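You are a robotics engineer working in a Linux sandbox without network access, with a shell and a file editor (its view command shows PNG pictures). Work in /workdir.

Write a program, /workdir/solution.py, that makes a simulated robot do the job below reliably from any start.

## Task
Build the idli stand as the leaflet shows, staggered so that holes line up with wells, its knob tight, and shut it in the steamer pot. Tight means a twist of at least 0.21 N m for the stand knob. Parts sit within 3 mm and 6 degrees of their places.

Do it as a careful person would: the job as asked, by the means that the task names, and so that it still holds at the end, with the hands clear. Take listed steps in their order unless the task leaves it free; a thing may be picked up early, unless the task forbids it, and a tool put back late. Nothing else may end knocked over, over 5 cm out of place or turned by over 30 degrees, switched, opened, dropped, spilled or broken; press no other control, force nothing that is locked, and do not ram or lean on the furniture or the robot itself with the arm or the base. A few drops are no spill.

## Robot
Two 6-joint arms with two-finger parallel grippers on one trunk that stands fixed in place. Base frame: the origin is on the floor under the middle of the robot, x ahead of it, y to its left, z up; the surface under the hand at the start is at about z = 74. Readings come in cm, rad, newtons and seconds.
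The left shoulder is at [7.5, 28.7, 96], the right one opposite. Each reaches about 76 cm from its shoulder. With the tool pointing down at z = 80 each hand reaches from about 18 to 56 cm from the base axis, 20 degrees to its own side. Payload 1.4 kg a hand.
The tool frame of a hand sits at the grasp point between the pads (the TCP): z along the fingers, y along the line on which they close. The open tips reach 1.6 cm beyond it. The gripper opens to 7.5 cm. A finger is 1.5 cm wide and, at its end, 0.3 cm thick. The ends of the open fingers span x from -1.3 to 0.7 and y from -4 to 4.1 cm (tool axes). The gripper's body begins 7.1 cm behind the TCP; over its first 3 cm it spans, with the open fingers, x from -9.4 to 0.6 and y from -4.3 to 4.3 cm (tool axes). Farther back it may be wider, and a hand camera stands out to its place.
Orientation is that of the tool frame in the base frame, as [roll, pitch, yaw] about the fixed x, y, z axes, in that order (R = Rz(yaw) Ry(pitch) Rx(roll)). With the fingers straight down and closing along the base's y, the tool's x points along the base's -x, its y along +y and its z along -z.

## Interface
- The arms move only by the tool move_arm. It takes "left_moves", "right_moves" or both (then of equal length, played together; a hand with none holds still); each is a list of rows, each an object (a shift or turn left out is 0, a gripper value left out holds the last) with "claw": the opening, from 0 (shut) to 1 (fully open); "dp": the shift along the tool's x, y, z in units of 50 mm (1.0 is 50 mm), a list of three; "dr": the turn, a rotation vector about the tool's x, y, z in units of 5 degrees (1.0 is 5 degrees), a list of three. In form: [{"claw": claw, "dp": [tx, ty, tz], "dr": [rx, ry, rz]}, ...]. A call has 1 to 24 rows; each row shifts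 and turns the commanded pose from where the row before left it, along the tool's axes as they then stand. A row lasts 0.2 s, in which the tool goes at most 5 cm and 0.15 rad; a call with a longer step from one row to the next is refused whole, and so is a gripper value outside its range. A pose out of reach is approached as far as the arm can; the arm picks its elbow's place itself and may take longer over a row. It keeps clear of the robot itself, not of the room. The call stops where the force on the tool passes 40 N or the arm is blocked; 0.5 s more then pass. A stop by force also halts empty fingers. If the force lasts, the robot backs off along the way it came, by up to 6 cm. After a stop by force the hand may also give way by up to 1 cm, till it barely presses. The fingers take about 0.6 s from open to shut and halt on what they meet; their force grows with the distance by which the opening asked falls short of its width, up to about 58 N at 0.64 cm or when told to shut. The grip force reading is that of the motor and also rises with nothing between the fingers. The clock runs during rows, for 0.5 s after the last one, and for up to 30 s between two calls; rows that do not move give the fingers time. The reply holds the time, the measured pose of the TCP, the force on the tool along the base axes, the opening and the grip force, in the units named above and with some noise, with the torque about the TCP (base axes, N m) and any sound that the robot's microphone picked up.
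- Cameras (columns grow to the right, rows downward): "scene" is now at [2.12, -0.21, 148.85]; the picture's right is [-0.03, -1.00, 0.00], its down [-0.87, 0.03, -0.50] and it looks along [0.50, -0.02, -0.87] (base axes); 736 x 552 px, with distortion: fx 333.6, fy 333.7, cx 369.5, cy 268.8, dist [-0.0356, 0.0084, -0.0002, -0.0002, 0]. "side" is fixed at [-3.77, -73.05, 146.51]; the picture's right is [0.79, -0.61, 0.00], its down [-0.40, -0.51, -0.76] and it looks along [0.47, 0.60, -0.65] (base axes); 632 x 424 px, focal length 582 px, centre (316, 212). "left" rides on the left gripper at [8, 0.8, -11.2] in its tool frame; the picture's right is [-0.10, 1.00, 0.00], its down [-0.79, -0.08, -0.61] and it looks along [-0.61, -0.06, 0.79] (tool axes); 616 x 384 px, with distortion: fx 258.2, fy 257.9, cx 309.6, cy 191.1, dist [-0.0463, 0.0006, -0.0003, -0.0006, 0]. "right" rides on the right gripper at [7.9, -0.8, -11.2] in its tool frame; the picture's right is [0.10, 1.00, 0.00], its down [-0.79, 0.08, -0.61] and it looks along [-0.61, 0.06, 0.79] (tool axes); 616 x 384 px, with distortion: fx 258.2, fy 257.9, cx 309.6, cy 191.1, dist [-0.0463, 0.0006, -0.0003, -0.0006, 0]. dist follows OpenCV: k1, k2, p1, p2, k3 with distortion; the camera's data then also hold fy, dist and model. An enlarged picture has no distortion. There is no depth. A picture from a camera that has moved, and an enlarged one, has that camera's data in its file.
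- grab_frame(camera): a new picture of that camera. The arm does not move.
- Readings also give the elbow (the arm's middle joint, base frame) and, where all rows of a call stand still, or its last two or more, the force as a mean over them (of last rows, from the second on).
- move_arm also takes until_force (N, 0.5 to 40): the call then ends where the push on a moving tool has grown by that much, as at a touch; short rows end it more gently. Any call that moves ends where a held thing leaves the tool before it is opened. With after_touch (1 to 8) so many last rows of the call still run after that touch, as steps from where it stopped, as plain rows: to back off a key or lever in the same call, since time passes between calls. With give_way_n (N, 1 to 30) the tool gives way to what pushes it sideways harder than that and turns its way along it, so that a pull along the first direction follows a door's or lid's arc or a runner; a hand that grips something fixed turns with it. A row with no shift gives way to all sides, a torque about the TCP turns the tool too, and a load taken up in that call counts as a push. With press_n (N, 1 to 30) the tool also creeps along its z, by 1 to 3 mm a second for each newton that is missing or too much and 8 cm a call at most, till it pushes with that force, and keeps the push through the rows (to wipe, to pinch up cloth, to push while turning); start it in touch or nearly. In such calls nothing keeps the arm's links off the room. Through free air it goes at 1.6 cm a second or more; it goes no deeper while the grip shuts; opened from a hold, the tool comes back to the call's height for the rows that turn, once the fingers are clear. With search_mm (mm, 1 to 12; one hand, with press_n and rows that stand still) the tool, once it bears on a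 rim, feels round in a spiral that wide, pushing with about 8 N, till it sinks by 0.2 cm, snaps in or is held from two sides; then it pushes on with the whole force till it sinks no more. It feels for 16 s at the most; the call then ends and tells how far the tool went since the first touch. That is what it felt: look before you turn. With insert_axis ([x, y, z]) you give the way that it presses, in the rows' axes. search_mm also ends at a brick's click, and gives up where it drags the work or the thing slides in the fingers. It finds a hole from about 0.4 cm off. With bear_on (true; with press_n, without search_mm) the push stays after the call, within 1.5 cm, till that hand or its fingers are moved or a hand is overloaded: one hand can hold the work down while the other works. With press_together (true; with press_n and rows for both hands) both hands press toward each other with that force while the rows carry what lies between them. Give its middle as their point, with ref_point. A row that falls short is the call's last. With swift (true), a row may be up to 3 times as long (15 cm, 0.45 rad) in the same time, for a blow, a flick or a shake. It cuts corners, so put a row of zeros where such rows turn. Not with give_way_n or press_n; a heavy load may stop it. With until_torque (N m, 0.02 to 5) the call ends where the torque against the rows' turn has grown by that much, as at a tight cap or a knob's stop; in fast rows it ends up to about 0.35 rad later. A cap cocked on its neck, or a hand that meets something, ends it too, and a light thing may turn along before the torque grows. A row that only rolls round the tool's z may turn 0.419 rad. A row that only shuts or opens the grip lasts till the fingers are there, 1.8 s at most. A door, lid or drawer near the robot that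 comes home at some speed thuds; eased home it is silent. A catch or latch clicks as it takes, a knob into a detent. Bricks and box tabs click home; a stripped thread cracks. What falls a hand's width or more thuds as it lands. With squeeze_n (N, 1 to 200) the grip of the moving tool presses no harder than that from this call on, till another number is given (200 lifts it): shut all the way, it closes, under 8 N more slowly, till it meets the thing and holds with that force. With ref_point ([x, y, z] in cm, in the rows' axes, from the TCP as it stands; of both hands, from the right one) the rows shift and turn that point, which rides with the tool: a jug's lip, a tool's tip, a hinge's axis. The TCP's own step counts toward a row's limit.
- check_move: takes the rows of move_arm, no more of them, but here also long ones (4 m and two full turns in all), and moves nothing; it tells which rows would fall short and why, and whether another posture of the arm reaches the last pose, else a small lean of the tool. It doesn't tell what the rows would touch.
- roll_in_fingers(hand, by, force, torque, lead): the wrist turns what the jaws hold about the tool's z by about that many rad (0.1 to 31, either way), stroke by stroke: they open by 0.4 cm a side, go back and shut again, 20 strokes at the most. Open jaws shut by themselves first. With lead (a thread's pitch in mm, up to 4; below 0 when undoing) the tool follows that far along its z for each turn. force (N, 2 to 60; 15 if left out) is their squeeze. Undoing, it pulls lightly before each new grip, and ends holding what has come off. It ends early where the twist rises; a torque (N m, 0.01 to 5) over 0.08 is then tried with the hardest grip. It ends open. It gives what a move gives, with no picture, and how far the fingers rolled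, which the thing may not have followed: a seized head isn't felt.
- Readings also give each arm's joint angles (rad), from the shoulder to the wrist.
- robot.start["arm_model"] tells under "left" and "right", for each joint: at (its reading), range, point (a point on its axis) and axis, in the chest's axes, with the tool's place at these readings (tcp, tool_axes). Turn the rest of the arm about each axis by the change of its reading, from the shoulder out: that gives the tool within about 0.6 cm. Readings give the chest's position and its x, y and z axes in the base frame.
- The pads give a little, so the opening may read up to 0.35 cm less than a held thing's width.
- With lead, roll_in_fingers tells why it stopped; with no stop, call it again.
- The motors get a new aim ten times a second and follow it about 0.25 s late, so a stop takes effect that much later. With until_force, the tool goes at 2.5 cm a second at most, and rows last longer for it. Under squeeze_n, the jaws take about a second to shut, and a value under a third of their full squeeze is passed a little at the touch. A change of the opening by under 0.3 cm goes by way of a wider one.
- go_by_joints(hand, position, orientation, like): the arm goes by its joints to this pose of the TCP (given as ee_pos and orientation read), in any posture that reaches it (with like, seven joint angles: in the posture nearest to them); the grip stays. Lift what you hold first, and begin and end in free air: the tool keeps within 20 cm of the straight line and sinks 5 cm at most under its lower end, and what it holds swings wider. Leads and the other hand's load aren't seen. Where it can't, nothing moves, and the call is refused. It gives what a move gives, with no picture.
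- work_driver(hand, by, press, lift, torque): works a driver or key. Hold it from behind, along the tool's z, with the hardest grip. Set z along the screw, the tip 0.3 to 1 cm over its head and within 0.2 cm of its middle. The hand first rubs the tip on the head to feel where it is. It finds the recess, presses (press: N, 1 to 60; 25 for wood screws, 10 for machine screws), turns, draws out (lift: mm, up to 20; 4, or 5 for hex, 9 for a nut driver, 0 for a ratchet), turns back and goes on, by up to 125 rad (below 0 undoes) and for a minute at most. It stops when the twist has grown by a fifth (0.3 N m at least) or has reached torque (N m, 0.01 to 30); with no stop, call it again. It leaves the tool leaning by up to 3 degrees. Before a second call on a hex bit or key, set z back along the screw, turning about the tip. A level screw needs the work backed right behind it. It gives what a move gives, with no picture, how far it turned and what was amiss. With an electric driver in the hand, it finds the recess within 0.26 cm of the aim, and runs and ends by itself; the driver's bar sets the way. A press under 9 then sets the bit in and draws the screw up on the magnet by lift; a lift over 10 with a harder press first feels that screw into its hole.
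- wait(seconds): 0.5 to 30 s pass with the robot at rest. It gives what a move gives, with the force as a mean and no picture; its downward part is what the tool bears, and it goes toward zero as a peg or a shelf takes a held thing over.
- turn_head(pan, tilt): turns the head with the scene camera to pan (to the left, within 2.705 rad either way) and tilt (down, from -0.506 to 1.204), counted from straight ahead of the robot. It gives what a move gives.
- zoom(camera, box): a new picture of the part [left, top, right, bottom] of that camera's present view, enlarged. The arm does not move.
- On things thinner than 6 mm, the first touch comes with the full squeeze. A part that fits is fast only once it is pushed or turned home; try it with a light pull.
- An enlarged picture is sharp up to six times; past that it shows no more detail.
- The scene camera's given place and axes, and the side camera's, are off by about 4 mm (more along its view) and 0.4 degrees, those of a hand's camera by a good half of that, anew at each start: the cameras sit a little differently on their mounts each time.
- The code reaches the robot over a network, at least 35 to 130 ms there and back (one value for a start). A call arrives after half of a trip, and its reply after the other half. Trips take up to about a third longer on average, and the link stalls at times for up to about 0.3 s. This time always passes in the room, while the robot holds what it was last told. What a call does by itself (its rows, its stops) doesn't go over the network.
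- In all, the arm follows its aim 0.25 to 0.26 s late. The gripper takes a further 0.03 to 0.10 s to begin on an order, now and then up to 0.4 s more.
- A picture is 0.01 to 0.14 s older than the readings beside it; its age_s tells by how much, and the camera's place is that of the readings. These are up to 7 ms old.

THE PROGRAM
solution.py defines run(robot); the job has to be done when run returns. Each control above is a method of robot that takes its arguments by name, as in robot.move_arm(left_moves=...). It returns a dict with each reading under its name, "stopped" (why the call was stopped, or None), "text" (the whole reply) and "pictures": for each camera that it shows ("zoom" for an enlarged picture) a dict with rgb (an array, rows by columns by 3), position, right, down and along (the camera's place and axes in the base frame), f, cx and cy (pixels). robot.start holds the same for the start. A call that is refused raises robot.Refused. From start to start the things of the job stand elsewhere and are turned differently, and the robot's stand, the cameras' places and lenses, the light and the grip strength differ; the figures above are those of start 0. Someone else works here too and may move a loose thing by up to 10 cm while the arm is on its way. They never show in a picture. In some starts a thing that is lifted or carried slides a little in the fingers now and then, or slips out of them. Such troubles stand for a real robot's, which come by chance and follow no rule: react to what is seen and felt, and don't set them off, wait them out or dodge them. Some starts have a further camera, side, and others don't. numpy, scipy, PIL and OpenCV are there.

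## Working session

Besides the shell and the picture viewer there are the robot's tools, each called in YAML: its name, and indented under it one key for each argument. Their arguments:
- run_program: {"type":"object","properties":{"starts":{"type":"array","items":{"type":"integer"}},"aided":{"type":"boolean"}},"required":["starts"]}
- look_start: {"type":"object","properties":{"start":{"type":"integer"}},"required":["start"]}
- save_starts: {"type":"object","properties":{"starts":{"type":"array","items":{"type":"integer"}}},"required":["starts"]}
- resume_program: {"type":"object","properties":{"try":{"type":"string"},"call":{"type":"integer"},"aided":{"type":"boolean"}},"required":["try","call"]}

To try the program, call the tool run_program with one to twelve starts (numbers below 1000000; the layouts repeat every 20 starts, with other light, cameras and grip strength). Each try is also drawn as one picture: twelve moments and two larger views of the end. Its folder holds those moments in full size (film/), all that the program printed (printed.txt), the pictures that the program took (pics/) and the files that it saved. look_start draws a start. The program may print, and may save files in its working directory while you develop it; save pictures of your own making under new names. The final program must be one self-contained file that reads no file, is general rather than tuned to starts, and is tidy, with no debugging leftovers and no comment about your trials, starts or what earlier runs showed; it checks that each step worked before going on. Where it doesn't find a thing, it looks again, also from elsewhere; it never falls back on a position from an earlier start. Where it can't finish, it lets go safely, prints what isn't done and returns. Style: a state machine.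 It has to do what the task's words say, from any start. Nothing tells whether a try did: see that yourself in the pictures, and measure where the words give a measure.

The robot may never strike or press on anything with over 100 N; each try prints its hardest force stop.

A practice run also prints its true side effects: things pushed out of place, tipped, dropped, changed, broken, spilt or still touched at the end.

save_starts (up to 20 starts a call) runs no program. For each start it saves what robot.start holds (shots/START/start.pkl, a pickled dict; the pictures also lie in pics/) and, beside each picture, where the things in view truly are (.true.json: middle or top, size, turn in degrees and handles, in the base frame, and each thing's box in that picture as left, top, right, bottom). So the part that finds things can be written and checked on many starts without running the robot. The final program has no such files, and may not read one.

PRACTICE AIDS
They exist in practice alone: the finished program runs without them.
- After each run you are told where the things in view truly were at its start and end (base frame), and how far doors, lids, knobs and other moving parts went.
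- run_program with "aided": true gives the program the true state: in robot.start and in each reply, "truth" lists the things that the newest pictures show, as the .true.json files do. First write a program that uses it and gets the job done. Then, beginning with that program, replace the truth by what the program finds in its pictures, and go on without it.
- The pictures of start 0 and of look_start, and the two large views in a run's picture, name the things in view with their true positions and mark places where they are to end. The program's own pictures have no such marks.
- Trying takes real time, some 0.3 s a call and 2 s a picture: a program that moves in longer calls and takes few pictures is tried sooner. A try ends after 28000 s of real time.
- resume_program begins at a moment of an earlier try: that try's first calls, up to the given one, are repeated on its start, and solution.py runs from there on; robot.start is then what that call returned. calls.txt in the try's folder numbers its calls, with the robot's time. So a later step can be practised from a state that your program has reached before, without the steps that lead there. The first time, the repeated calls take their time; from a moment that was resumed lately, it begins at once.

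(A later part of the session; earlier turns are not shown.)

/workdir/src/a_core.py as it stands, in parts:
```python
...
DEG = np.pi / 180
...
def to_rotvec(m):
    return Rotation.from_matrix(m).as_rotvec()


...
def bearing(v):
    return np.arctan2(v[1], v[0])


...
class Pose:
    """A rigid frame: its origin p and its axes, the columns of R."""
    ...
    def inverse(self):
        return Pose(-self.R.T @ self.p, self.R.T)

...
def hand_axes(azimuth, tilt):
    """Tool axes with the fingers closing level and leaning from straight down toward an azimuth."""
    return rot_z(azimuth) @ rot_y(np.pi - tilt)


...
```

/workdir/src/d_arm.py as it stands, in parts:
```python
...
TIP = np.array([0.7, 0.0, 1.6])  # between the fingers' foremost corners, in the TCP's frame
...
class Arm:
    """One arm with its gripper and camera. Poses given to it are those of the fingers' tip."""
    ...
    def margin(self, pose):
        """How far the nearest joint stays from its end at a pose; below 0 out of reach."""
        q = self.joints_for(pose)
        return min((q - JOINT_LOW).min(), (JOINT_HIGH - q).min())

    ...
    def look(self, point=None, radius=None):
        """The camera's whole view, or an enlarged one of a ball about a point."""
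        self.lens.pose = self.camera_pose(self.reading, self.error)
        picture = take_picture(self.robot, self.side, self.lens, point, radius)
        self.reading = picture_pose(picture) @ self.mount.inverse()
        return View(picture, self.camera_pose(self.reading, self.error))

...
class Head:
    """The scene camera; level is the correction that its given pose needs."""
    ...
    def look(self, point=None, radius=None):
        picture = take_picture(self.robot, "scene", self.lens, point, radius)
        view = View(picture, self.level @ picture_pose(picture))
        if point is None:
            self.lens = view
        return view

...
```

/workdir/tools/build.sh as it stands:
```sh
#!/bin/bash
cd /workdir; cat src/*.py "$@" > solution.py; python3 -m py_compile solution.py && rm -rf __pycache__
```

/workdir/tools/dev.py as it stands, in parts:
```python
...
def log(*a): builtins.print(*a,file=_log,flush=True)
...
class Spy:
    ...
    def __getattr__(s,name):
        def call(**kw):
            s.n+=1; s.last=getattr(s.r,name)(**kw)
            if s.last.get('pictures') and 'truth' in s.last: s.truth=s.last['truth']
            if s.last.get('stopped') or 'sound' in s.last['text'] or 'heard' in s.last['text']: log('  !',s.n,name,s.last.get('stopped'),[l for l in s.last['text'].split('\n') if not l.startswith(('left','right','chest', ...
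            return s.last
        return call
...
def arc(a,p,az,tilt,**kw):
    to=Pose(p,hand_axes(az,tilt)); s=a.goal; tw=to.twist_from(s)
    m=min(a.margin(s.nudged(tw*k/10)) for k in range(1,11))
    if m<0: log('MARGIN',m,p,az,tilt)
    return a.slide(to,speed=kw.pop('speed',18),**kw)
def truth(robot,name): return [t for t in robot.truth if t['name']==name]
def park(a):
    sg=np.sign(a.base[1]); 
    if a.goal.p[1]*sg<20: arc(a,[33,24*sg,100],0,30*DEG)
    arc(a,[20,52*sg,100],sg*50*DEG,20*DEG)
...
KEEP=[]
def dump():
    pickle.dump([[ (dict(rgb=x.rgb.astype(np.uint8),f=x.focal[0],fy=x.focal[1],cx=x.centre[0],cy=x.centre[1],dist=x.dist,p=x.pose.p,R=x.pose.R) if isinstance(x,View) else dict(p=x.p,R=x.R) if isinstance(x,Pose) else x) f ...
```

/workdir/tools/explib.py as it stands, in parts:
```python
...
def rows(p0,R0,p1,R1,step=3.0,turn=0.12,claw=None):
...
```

View /workdir/v/a.png

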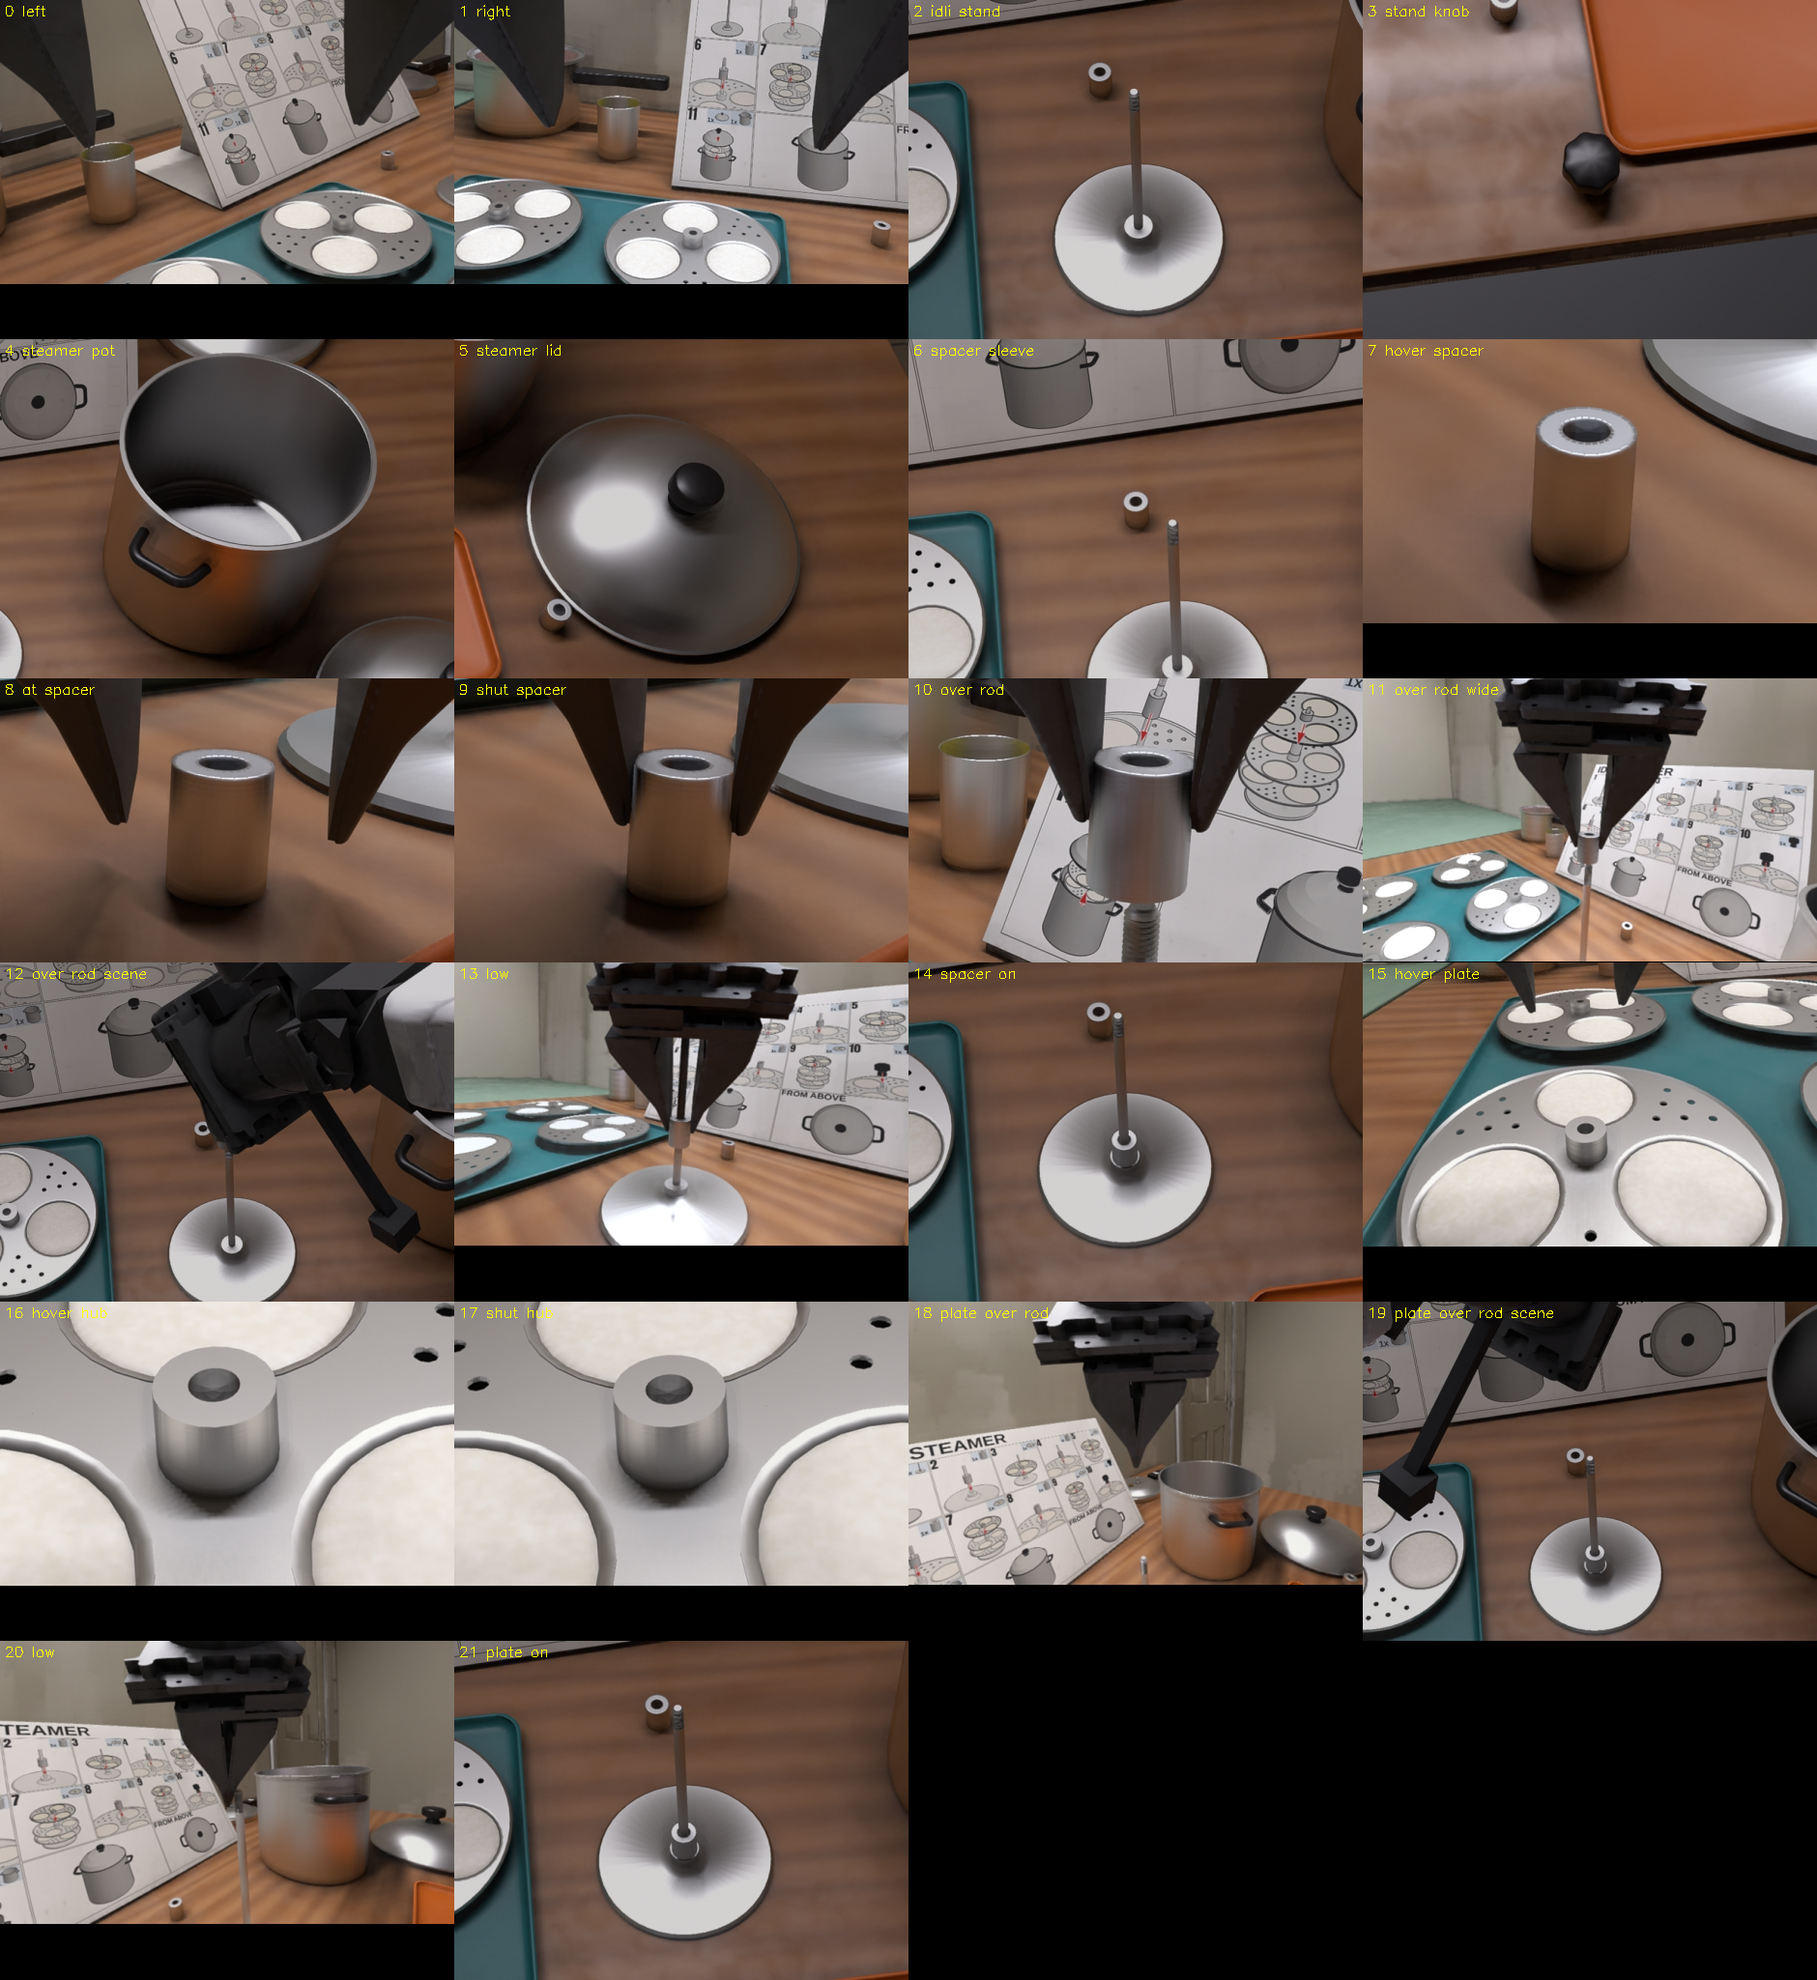

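```bash
cd /workdir
python3 - <<'E'
s=open('tools/dev.py').read()
s=s.replace("""            if s.last.get('stopped') or 'sound' in s.last['text'] or 'heard' in s.last['text']: log('  !',s.n,name,s.last.get('stopped'),[l for l in s.last['text'].split('\\n') if not l.startswith(('left','right','chest','head','time'))])""",
"""            extra=[l for l in s.last['text'].split('\\n') if not l.startswith(('left_','right_','left joints','right joints','chest','head','time'))]
            if name not in ('zoom','grab_frame','check_move') and (s.last.get('stopped') or extra): log('  !',s.n,name,s.last.get('stopped'),extra)""")
open('tools/dev.py','w').write(s)
E
cat > tools/e5.py <<'E'
def run(robot):
    try: go(robot)
    finally: dump()
def go(robot):
    robot=Spy(robot); L,R=Arm(robot,'left'),Arm(robot,'right'); H=Head(robot); park(L); park(R); KEEP.append(('scene',H.look())); seen={}
    pot=np.array(truth(robot,'steamer pot')[0]['centre'])
    def note(tag):
        for t in truth(robot,'spacer sleeve'):
            if tuple(t['centre']) not in seen: seen[tuple(t['centre'])]=1; log(tag,t['centre'],np.array(t['centre'])-pot)
    note('scene'); a=R; arc(a,[33,-40,102],0,30*DEG)
    for p,az in ((pot+[0,-18,20],20),(pot+[-4,0,22],0),(pot+[-2,16,20],-10),(pot+[-20,5,20],0)):
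        arc(a,p,az*DEG,25*DEG); KEEP.append(('hand',a.look())); note('hand')
    park(a)
    if robot.start['left_ee_pos'][0]>26: return
    a=L; arc(a,[35,24,98],0,20*DEG); res=[]
    for x,y in ((31,32),(25,25),(26,8),(20,10),(21,31),(27,40)):
        for tilt in (-7,15,30,45):
            row=[]
            for daz in (-90,-45,0,45,90):
                az=bearing(np.array([x,y,0])-a.base)+daz*DEG; aim=a.aim; rows=[]
                for p in [Pose([35,24,98],hand_axes(az,tilt*DEG))]+[Pose([x,y,z],hand_axes(az,tilt*DEG)) for z in (95,90,87,84,81,78,75)]:
                    n=p@Pose(-TIP); st=aim.inverse()@n; aim=n; rows.append({"dp": (st.p / 5).tolist(), "dr": (to_rotvec(st.R) / (5 * DEG)).tolist()})
                r=robot.check_move(left_moves=rows); res.append((x,y,tilt,daz,a.margin(p),{k:v for k,v in r.items() if k not in('truth','pictures')}))
    pickle.dump(res,open('chk.pkl','wb'))
    arc(a,[31,32,86],0,40*DEG); arc(a,[31,32,78],0,40*DEG); log(robot.last['text'])
E
tools/build.sh tools/dev.py tools/e5.py
```

```text
(no output)
```

run_program:
  starts: [4,13,19]
  aided: true

```text
start 4: the program ran to its end; ended at 36 s after 138 calls; force stops 0; side effects: none; picture: runs/007_start4/film.png
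truly, at the start (base frame, cm): idli stand middle [44.1, -4.9, 82.1], turned -89.0 degrees; spacer sleeve middle [56.1, -3.7, 75.0], turned -36.0 degrees; idli plate middle [31.0, 31.9, 75.5], turned -90.0 degrees; spacer sleeve middle [33.6, -5.7, 75.0], turned 133.0 degrees; idli plate middle [31.0, 13.8, 75.5], turned -65.0 degrees; spacer sleeve middle [27.9, -31.3, 75.0], turned -114.0 degrees; idli plate middle [49.1, 31.9, 75.5], turned -130.0 degrees; idli plate middle [49.1, 13.8, 75.5], turned -80.0 degrees; steamer pot middle [49.7, -27.0, 81.8], turned -45.0 degrees; steamer lid middle [33.2, -40.5, 77.8], turned -90.0 degrees; stand knob middle [23.4, -8.9, 75.6], turned 53.0 degrees; orange tray middle [29.7, -18.5, 74.5], turned -90.0 degrees; teal tray middle [40.1, 22.9, 74.5], turned -90.0 degrees; leaflet middle [72.4, -2.6, 87.3], turned -87.0 degrees
truly, at the end (base frame, cm): idli stand middle [44.1, -4.9, 82.1], turned -89.0 degrees; spacer sleeve middle [56.1, -3.7, 75.0], turned -36.0 degrees; idli plate middle [31.0, 31.9, 75.5], turned -90.0 degrees; spacer sleeve middle [33.6, -5.7, 75.0], turned 133.0 degrees; idli plate middle [31.0, 13.8, 75.5], turned -65.0 degrees; spacer sleeve middle [27.9, -31.3, 75.0], turned -114.0 degrees; idli plate middle [49.1, 31.9, 75.5], turned -130.0 degrees; idli plate middle [49.1, 13.8, 75.5], turned -80.0 degrees; steamer pot middle [49.7, -27.0, 81.8], turned -45.0 degrees; steamer lid middle [33.2, -40.5, 77.8], turned -90.0 degrees; stand knob middle [23.4, -8.9, 75.6], turned 53.0 degrees; teal tray middle [40.1, 22.9, 74.5], turned -90.0 degrees; paste cup middle [69.7, 26.5, 77.6], turned -90.0 degrees

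start 13: the program ran to its end; ended at 19 s after 15 calls; force stops 0; side effects: none; picture: runs/007_start13/film.png
truly, at the start (base frame, cm): idli stand middle [48.1, -9.3, 82.1], turned -91.0 degrees; idli plate middle [37.4, 32.1, 75.5], turned -93.0 degrees; spacer sleeve middle [61.1, -10.7, 75.0], turned -146.0 degrees; idli plate middle [36.6, 14.0, 75.5], turned -68.0 degrees; spacer sleeve middle [33.7, -4.6, 75.0], turned -162.0 degrees; idli plate middle [55.8, 38.0, 75.5], turned 101.0 degrees; spacer sleeve middle [38.3, -10.1, 75.0], turned 89.0 degrees; idli plate middle [54.6, 13.1, 75.5], turned -83.0 degrees; steamer pot middle [54.7, -32.0, 81.8], turned -45.0 degrees; steamer lid middle [36.3, -45.1, 77.8], turned -88.0 degrees; stand knob middle [26.8, -17.7, 75.6], turned 45.0 degrees; orange tray middle [34.7, -23.5, 74.5], turned -90.0 degrees; teal tray middle [46.0, 22.6, 74.5], turned -93.0 degrees
truly, at the end (base frame, cm): idli stand middle [48.1, -9.3, 82.1], turned -91.0 degrees; idli plate middle [37.4, 32.1, 75.5], turned -93.0 degrees; spacer sleeve middle [61.1, -10.7, 75.0], turned -146.0 degrees; idli plate middle [36.6, 14.0, 75.5], turned -68.0 degrees; spacer sleeve middle [33.7, -4.6, 75.0], turned -162.0 degrees; idli plate middle [55.8, 38.0, 75.5], turned 101.0 degrees; spacer sleeve middle [38.3, -10.1, 75.0], turned 89.0 degrees; idli plate middle [54.6, 13.1, 75.5], turned -83.0 degrees; steamer pot middle [54.7, -32.0, 81.8], turned -45.0 degrees; steamer lid middle [36.3, -45.1, 77.8], turned -88.0 degrees; stand knob middle [26.8, -17.7, 75.6], turned 45.0 degrees; orange tray middle [34.7, -23.5, 74.5], turned -90.0 degrees

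start 19: the program ran to its end; ended at 18 s after 14 calls; force stops 0; side effects: none; picture: runs/007_start19/film.png
truly, at the start (base frame, cm): idli stand middle [47.1, -8.3, 82.1], turned 160.0 degrees; spacer sleeve middle [35.1, -11.3, 75.0], turned 2.0 degrees; idli plate middle [30.2, 29.5, 75.5], turned -88.0 degrees; idli plate middle [30.9, 11.4, 75.5], turned -63.0 degrees; spacer sleeve middle [34.4, -3.9, 75.0], turned -41.0 degrees; idli plate middle [48.3, 30.2, 75.5], turned -128.0 degrees; spacer sleeve middle [29.2, -20.2, 75.4], turned -155.0 degrees; idli plate middle [49.0, 12.1, 75.5], turned -78.0 degrees; steamer pot middle [49.7, -32.0, 81.8], turned -45.0 degrees; steamer lid middle [33.2, -45.5, 77.8], turned -90.0 degrees; stand knob middle [27.3, -11.5, 75.6], turned 111.0 degrees; orange tray middle [28.6, -24.1, 74.5], turned -91.0 degrees; teal tray middle [39.6, 20.8, 74.5], turned -88.0 degrees
truly, at the end (base frame, cm): idli stand middle [47.1, -8.3, 82.1], turned 160.0 degrees; spacer sleeve middle [35.1, -11.3, 75.0], turned 2.0 degrees; idli plate middle [30.2, 29.5, 75.5], turned -88.0 degrees; idli plate middle [30.9, 11.4, 75.5], turned -63.0 degrees; spacer sleeve middle [34.4, -3.9, 75.0], turned -41.0 degrees; idli plate middle [48.3, 30.2, 75.5], turned -128.0 degrees; spacer sleeve middle [29.2, -20.2, 75.4], turned -155.0 degrees; idli plate middle [49.0, 12.1, 75.5], turned -78.0 degrees; steamer pot middle [49.7, -32.0, 81.8], turned -45.0 degrees; steamer lid middle [33.2, -45.5, 77.8], turned -90.0 degrees; stand knob middle [27.3, -11.5, 75.6], turned 111.0 degrees; orange tray middle [28.6, -24.1, 74.5], turned -91.0 degrees
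```

```bash
cd /workdir && ls -la . src tools runs && for s in 4 13 19; do echo == $s; cat runs/007_start$s/log.txt | cut -c1-400 | head -60; done
```

```text
.:
total 64
drwxr-xr-x  9 agent agent  4096 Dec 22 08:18 .
drwxr-xr-x 22 root  root   4096 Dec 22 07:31 ..
drwxr-xr-x  2 agent agent  4096 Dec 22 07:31 pics
drwxr-xr-x 14 agent agent  4096 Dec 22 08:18 runs
drwxr-xr-x 22 agent agent  4096 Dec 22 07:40 shots
-rw-r--r--  1 agent agent 22214 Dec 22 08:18 solution.py
drwxr-xr-x  2 agent agent  4096 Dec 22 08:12 src
drwxr-xr-x  3 agent agent  4096 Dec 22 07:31 start0
drwxr-xr-x  2 agent agent  4096 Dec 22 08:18 tools
drwxr-xr-x  2 agent agent  4096 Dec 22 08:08 v

runs:
total 56
drwxr-xr-x 14 agent agent 4096 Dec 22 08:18 .
drwxr-xr-x  9 agent agent 4096 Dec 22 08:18 ..
drwxr-xr-x  4 agent agent 4096 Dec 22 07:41 002_start5
drwxr-xr-x  4 agent agent 4096 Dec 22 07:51 003_start5
drwxr-xr-x  4 agent agent 4096 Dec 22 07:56 004_start1
drwxr-xr-x  4 agent agent 4096 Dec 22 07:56 004_start5
drwxr-xr-x  4 agent agent 4096 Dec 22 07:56 004_start8
drwxr-xr-x  4 agent agent 4096 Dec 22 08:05 005_start1
drwxr-xr-x  4 agent agent 4096 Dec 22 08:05 005_start5
drwxr-xr-x  4 agent agent 4096 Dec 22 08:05 005_start9
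drwxr-xr-x  4 agent agent 4096 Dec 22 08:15 006_start4
drwxr-xr-x  4 agent agent 4096 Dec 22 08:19 007_start13
drwxr-xr-x  4 agent agent 4096 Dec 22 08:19 007_start19
drwxr-xr-x  4 agent agent 4096 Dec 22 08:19 007_start4

src:
total 32
drwxr-xr-x 2 agent agent 4096 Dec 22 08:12 .
drwxr-xr-x 9 agent agent 4096 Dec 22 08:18 ..
-rw-r--r-- 1 agent agent 4495 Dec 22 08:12 a_core.py
-rw-r--r-- 1 agent agent 4676 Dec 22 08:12 b_vision.py
-rw-r--r-- 1 agent agent 7531 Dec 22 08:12 d_arm.py

tools:
total 80
drwxr-xr-x 2 agent agent 4096 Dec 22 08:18 .
drwxr-xr-x 9 agent agent 4096 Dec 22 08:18 ..
-rwxr-xr-x 1 agent agent  114 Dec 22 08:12 build.sh
-rw-r--r-- 1 agent agent 3121 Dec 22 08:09 cal1.py
-rw-r--r-- 1 agent agent 1294 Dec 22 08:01 cal2.py
-rw-r--r-- 1 agent agent 2663 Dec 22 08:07 cal3.py
-rw-r--r-- 1 agent agent 1457 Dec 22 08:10 cal4.py
-rw-r--r-- 1 agent agent 3919 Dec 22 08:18 dev.py
-rw-r--r-- 1 agent agent  972 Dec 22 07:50 e1.py
-rw-r--r-- 1 agent agent 1375 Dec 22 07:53 e2.py
-rw-r--r-- 1 agent agent 2308 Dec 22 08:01 e3.py
-rw-r--r-- 1 agent agent 3365 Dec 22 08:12 e4.py
-rw-r--r-- 1 agent agent 1593 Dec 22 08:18 e5.py
-rw-r--r-- 1 agent agent 2293 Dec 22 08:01 explib.py
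-rw-r--r-- 1 agent agent 1422 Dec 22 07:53 ik.py
-rw-r--r-- 1 agent agent  835 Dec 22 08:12 keep.py
-rw-r--r-- 1 agent agent 1139 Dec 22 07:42 kin.py
-rw-r--r-- 1 agent agent 2198 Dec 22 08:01 offlib.py
-rw-r--r-- 1 agent agent  482 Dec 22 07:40 sheet.py
-rw-r--r-- 1 agent agent  634 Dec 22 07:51 tile.py
== 4
scene [56.1, -3.7, 75.0] [ 6.4 23.3 -6.8]
scene [33.6, -5.7, 75.0] [-16.1  21.3  -6.8]
scene [27.9, -31.3, 75.0] [-21.8  -4.3  -6.8]
  ! 138 move_arm None ["left hand out of reach, approached as far as the arm can: row 2 (row 2: the arm would meet the robot's body; short by 1.2 cm and 0.0 rad)"]
time: 36.3
left_ee_pos: [31.06, 32.15, 83.87]
left_orientation: [3.131, 0.714, 3.14]
left_force: [-0.9, -2.0, 1.1]
left_wrist_torque: [0.01, 0.07, 0.03]
left_gripper_width: 7.51
left_finger_force: 0.1
left_joint angles: [-0.113, -0.337, 0.0, 2.834, -0.066, 1.506, -0.086]
left_elbow: [-0.77, 29.27, 120.85]
left hand out of reach, approached as far as the arm can: row 2 (row 2: the arm would meet the robot's body; short by 1.2 cm and 0.0 rad)
right_ee_pos: [20.1, -52.23, 102.07]
right_orientation: [-3.134, 0.361, 2.265]
right_force: [-0.6, 0.8, -0.7]
right_wrist_torque: [-0.06, -0.01, -0.03]
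right_gripper_width: 7.49
right_finger_force: 0.1
right_joint angles: [-1.011, -0.187, 0.0, 1.831, 1.138, 1.531, -0.126]
right_elbow: [4.63, -27.2, 121.85]
left joints allow a turn about the tool's z of: [1.745, -2.094]
chest position: [0.01, -0.01, 96.01]
chest axes: [[1.0, 0.0, 0.0], [0.0, 1.0, 0.0], [0.0, 0.0, 1.0]]
head pan, tilt: [-0.126, 1.045]
== 13
scene [61.1, -10.7, 75.0] [ 6.4 21.3 -6.8]
scene [33.7, -4.6, 75.0] [-21.   27.4  -6.8]
scene [38.3, -10.1, 75.0] [-16.4  21.9  -6.8]
MARGIN -0.21466145773775921 [ 54.7 -50.  101.8] 0.3490658503988659 0.4363323129985824
MARGIN -0.21461817014038148 [ 52.7 -16.  101.8] -0.17453292519943295 0.4363323129985824
== 19
scene [35.1, -11.3, 75.0] [-14.6  20.7  -6.8]
scene [34.4, -3.9, 75.0] [-15.3  28.1  -6.8]
scene [29.2, -20.2, 75.4] [-20.5  11.8  -6.4]
MARGIN -0.21449203153511354 [ 49.7 -50.  101.8] 0.3490658503988659 0.4363323129985824
```

```bash
cd /workdir && cat src/a_core.py src/b_vision.py
```

```text
"""Builds an idli stand as its leaflet shows and shuts it in the steamer pot.

Lengths are in cm and angles in rad. The world frame is the robot's base frame as the head
camera sees it, levelled on the plates that lie on the tray.
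"""
import itertools

import cv2
import numpy as np
from scipy.optimize import least_squares
from scipy.spatial import cKDTree
from scipy.spatial.transform import Rotation

UP = np.array([0.0, 0.0, 1.0])
DEG = np.pi / 180
TABLE = 74.0
TRAY_FLOOR = 0.4


class Trouble(Exception):
    """A step did not work; the state machine looks again and may try it anew."""


# ---------------------------------------------------------------- geometry

def rot_x(a):
    c, s = np.cos(a), np.sin(a)
    return np.array([[1.0, 0, 0], [0, c, -s], [0, s, c]])


def rot_y(a):
    c, s = np.cos(a), np.sin(a)
    return np.array([[c, 0, s], [0, 1.0, 0], [-s, 0, c]])


def rot_z(a):
    c, s = np.cos(a), np.sin(a)
    return np.array([[c, -s, 0], [s, c, 0], [0, 0, 1.0]])


def from_rotvec(v):
    return cv2.Rodrigues(np.asarray(v, float))[0]


def to_rotvec(m):
    return Rotation.from_matrix(m).as_rotvec()


def wrap(a, period=2 * np.pi):
    return (a + period / 2) % period - period / 2


def flat(v):
    """Length of the level part of a vector."""
    v = np.asarray(v)
    return np.hypot(v[..., 0], v[..., 1])


def bearing(v):
    return np.arctan2(v[1], v[0])


def heading(a):
    return np.array([np.cos(a), np.sin(a), 0.0])


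class Pose:
    """A rigid frame: its origin p and its axes, the columns of R."""

    def __init__(self, p, R=None):
        self.p = np.array(p, float)
        self.R = np.eye(3) if R is None else np.array(R, float)

    def __matmul__(self, other):
        return Pose(self.p + self.R @ other.p, self.R @ other.R)

    def inverse(self):
        return Pose(-self.R.T @ self.p, self.R.T)

    def apply(self, points):
        return np.asarray(points, float) @ self.R.T + self.p

    def local(self, points):
        return (np.asarray(points, float) - self.p) @ self.R

    def shifted(self, by):
        return Pose(self.p + by, self.R)

    def nudged(self, twist):
        """Shifted by twist[:3] and turned about its origin by twist[3:], along the world's axes."""
        return Pose(self.p + twist[:3], from_rotvec(twist[3:]) @ self.R)

    def twist_from(self, other):
        return np.r_[self.p - other.p, to_rotvec(self.R @ other.R.T)]

    @property
    def yaw(self):
        return np.arctan2(self.R[1, 0] - self.R[0, 1], self.R[0, 0] + self.R[1, 1])

    @property
    def lean(self):
        return np.arccos(np.clip(self.R[2, 2], -1, 1))


def hand_axes(azimuth, tilt):
    """Tool axes with the fingers closing level and leaning from straight down toward an azimuth."""
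    return rot_z(azimuth) @ rot_y(np.pi - tilt)


# ---------------------------------------------------------------- kinematics

UPPER_ARM = 26.4
FOREARM = np.array([-6.0, 0.0, 24.5])
WRIST_LINK = 7.4
WRIST_TO_TCP = np.array([4.41, 0.0, 16.63])
JOINT_LOW = np.array([-2.58, -1.535, 0.45, -1.535, -1.535, -2.059])
JOINT_HIGH = np.array([2.58, 2.059, 3.054, 1.535, 1.535, 2.059])


def arm_frames(base, q):
    """Frames of the shoulder, the elbow, the two wrist joints and the TCP."""
    shoulder = Pose(base + 2.0 * heading(q[0]), rot_z(q[0]) @ rot_y(q[1]))
    elbow = Pose(shoulder.p + UPPER_ARM * shoulder.R[:, 2], shoulder.R @ rot_y(q[2]))
    pitch = Pose(elbow.apply(FOREARM), elbow.R @ rot_y(q[3]))
    wrist = Pose(pitch.p + WRIST_LINK * pitch.R[:, 2], pitch.R @ rot_x(q[4]) @ rot_z(q[5]))
    return shoulder, elbow, pitch, wrist, Pose(wrist.apply(WRIST_TO_TCP), wrist.R)


def arm_joints(base, tcp):
    """Joint angles for a pose of the TCP; out of reach the arm comes out stretched."""
    wrist = tcp.apply(-WRIST_TO_TCP) - base
    swing = bearing(wrist)
    m = rot_z(-swing) @ tcp.R
    pitch = np.arctan2(m[0, 2], m[2, 2]) % (2 * np.pi)
    out = flat(wrist) - 2.0 - WRIST_LINK * np.sin(pitch)
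    up = wrist[2] - WRIST_LINK * np.cos(pitch)
    fore = np.hypot(FOREARM[0], FOREARM[2])
    cos_bend = (out ** 2 + up ** 2 - UPPER_ARM ** 2 - fore ** 2) / (2 * UPPER_ARM * fore)
    bend = np.arccos(np.clip(cos_bend, -1, 1))
    lift = np.arctan2(out, up) - np.arctan2(fore * np.sin(bend), UPPER_ARM + fore * np.cos(bend))
    elbow = bend - np.arctan2(FOREARM[0], FOREARM[2])
    return np.array([swing, lift, elbow, pitch - lift - elbow,
                     -np.arcsin(np.clip(m[1, 2], -1, 1)), np.arctan2(m[1, 0], m[1, 1])])


# ---------------------------------------------------------------- pictures

def picture_pose(picture):
    axes = np.column_stack([picture["right"], picture["down"], picture["along"]])
    return Pose(picture["position"], Rotation.from_matrix(axes).as_matrix())


class View:
    """A picture with its camera's pose in the world."""

    def __init__(self, picture, pose):
        self.pose = pose
        self.rgb = np.asarray(picture["rgb"], np.float32)
        self.size = np.array(self.rgb.shape[1::-1])
        self.focal = np.array([picture["f"], picture.get("fy", picture["f"])], float)
        self.centre = np.array([picture["cx"], picture["cy"]], float)
        self.dist = np.array(picture.get("dist", np.zeros(5)), float)

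    def project(self, points):
        local = self.pose.local(points)
        xy = local[..., :2] / np.maximum(local[..., 2:], 0.1)
        r2 = np.minimum((xy ** 2).sum(-1, keepdims=True), 3.0)
        return xy * (1 + self.dist[0] * r2 + self.dist[1] * r2 ** 2) * self.focal + self.centre

    def rays(self, pixels):
        bent = xy = (np.asarray(pixels, float) - self.centre) / self.focal
        for _ in range(5):
            r2 = (xy ** 2).sum(-1, keepdims=True)
            xy = bent / (1 + self.dist[0] * r2 + self.dist[1] * r2 ** 2)
        return np.concatenate([xy, np.ones_like(xy[..., :1])], -1) @ self.pose.R.T

    def at_height(self, pixels, z):
        rays = self.rays(pixels)
        return self.pose.p + rays * (z - self.pose.p[2]) / rays[..., 2:]

    def inside(self, pixels, margin=2):
        return ((pixels >= margin) & (pixels < self.size - margin)).all(-1)

    def scale(self, point):
        """Pixels to the cm at a point."""
        return self.focal[0] / max(self.pose.local(point)[2], 1.0)

    def sample(self, pixels, image=None):
        pixels = np.asarray(pixels, np.float32)
        return cv2.remap(self.rgb if image is None else image, pixels[..., 0], pixels[..., 1],
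                         cv2.INTER_LINEAR, borderMode=cv2.BORDER_REPLICATE)

    def dark_spots(self, width):
        """Middles of the small dark spots on bright ground, up to a width in pixels."""
        grey = self.rgb.mean(2)
        kernel = cv2.getStructuringElement(cv2.MORPH_ELLIPSE, (int(width) | 1,) * 2)
        ground = cv2.morphologyEx(grey, cv2.MORPH_CLOSE, kernel)
        depth = ground - grey
        mask = (depth > 0.25 * ground) & (ground > 70)
        count, labels, stats, _ = cv2.connectedComponentsWithStats(mask.astype(np.uint8))
        rows, cols = np.nonzero(mask)
        label, weight = labels[rows, cols], depth[rows, cols]
        total = np.bincount(label, weight, count) + 1e-9
        middles = np.column_stack([np.bincount(label, weight * cols, count) / total,
                                   np.bincount(label, weight * rows, count) / total])
        w, h, area = stats[:, 2], stats[:, 3], stats[:, 4]
        return middles[(area >= 4) & (np.maximum(w, h) < width) & (area > 0.45 * w * h)]


def fit_spots(view, pose, points, sigma, reach):
    """Moves a frame till its points fall on the picture's dark spots.

    sigma holds the prior's six deviations, reach how many pixels the guess may be off.
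    Returns the frame and the mask of the points that were matched.
    """
    scale = view.scale(pose.apply(points.mean(0)))
    spots = view.dark_spots(max(9, 1.0 * scale))
    best = pose, np.zeros(len(points), bool)
    if len(spots) < 6:
        return best
    tree = cKDTree(spots)
    tight = max(1.2, 0.06 * scale)

    def pixels(twist):
        return view.project(pose.nudged(twist).apply(points))

    shifts = (spots[None] - pixels(np.zeros(6))[:, None]).reshape(-1, 2)
    shifts = shifts[np.hypot(*shifts.T) < reach]
    if not len(shifts):
        return best
    votes = cKDTree(shifts).query_ball_point(shifts, 0.35 * scale, return_length=True)
    for _ in range(4):
        shift = shifts[np.argmax(votes)]
        votes = np.where(np.hypot(*(shifts - shift).T) < 0.5 * scale, 0, votes)
        twist = np.zeros(6)
        for gate in (0.55 * scale, 0.45 * scale, 0.3 * scale, 0.15 * scale, tight):
            gap, nearest = tree.query(pixels(twist) + shift)
            used, shift = gap < gate, 0
            if used.sum() < 5:
                break
            target = spots[nearest[used]]
            twist = least_squares(
                lambda t: np.r_[(pixels(t)[used] - target).ravel() / (0.25 * gate), t / sigma],
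                twist, loss="soft_l1", x_scale=sigma).x
        else:
            used = tree.query(pixels(twist))[0] < tight
            if used.sum() > best[1].sum():
                best = pose.nudged(twist), used
    return best
```

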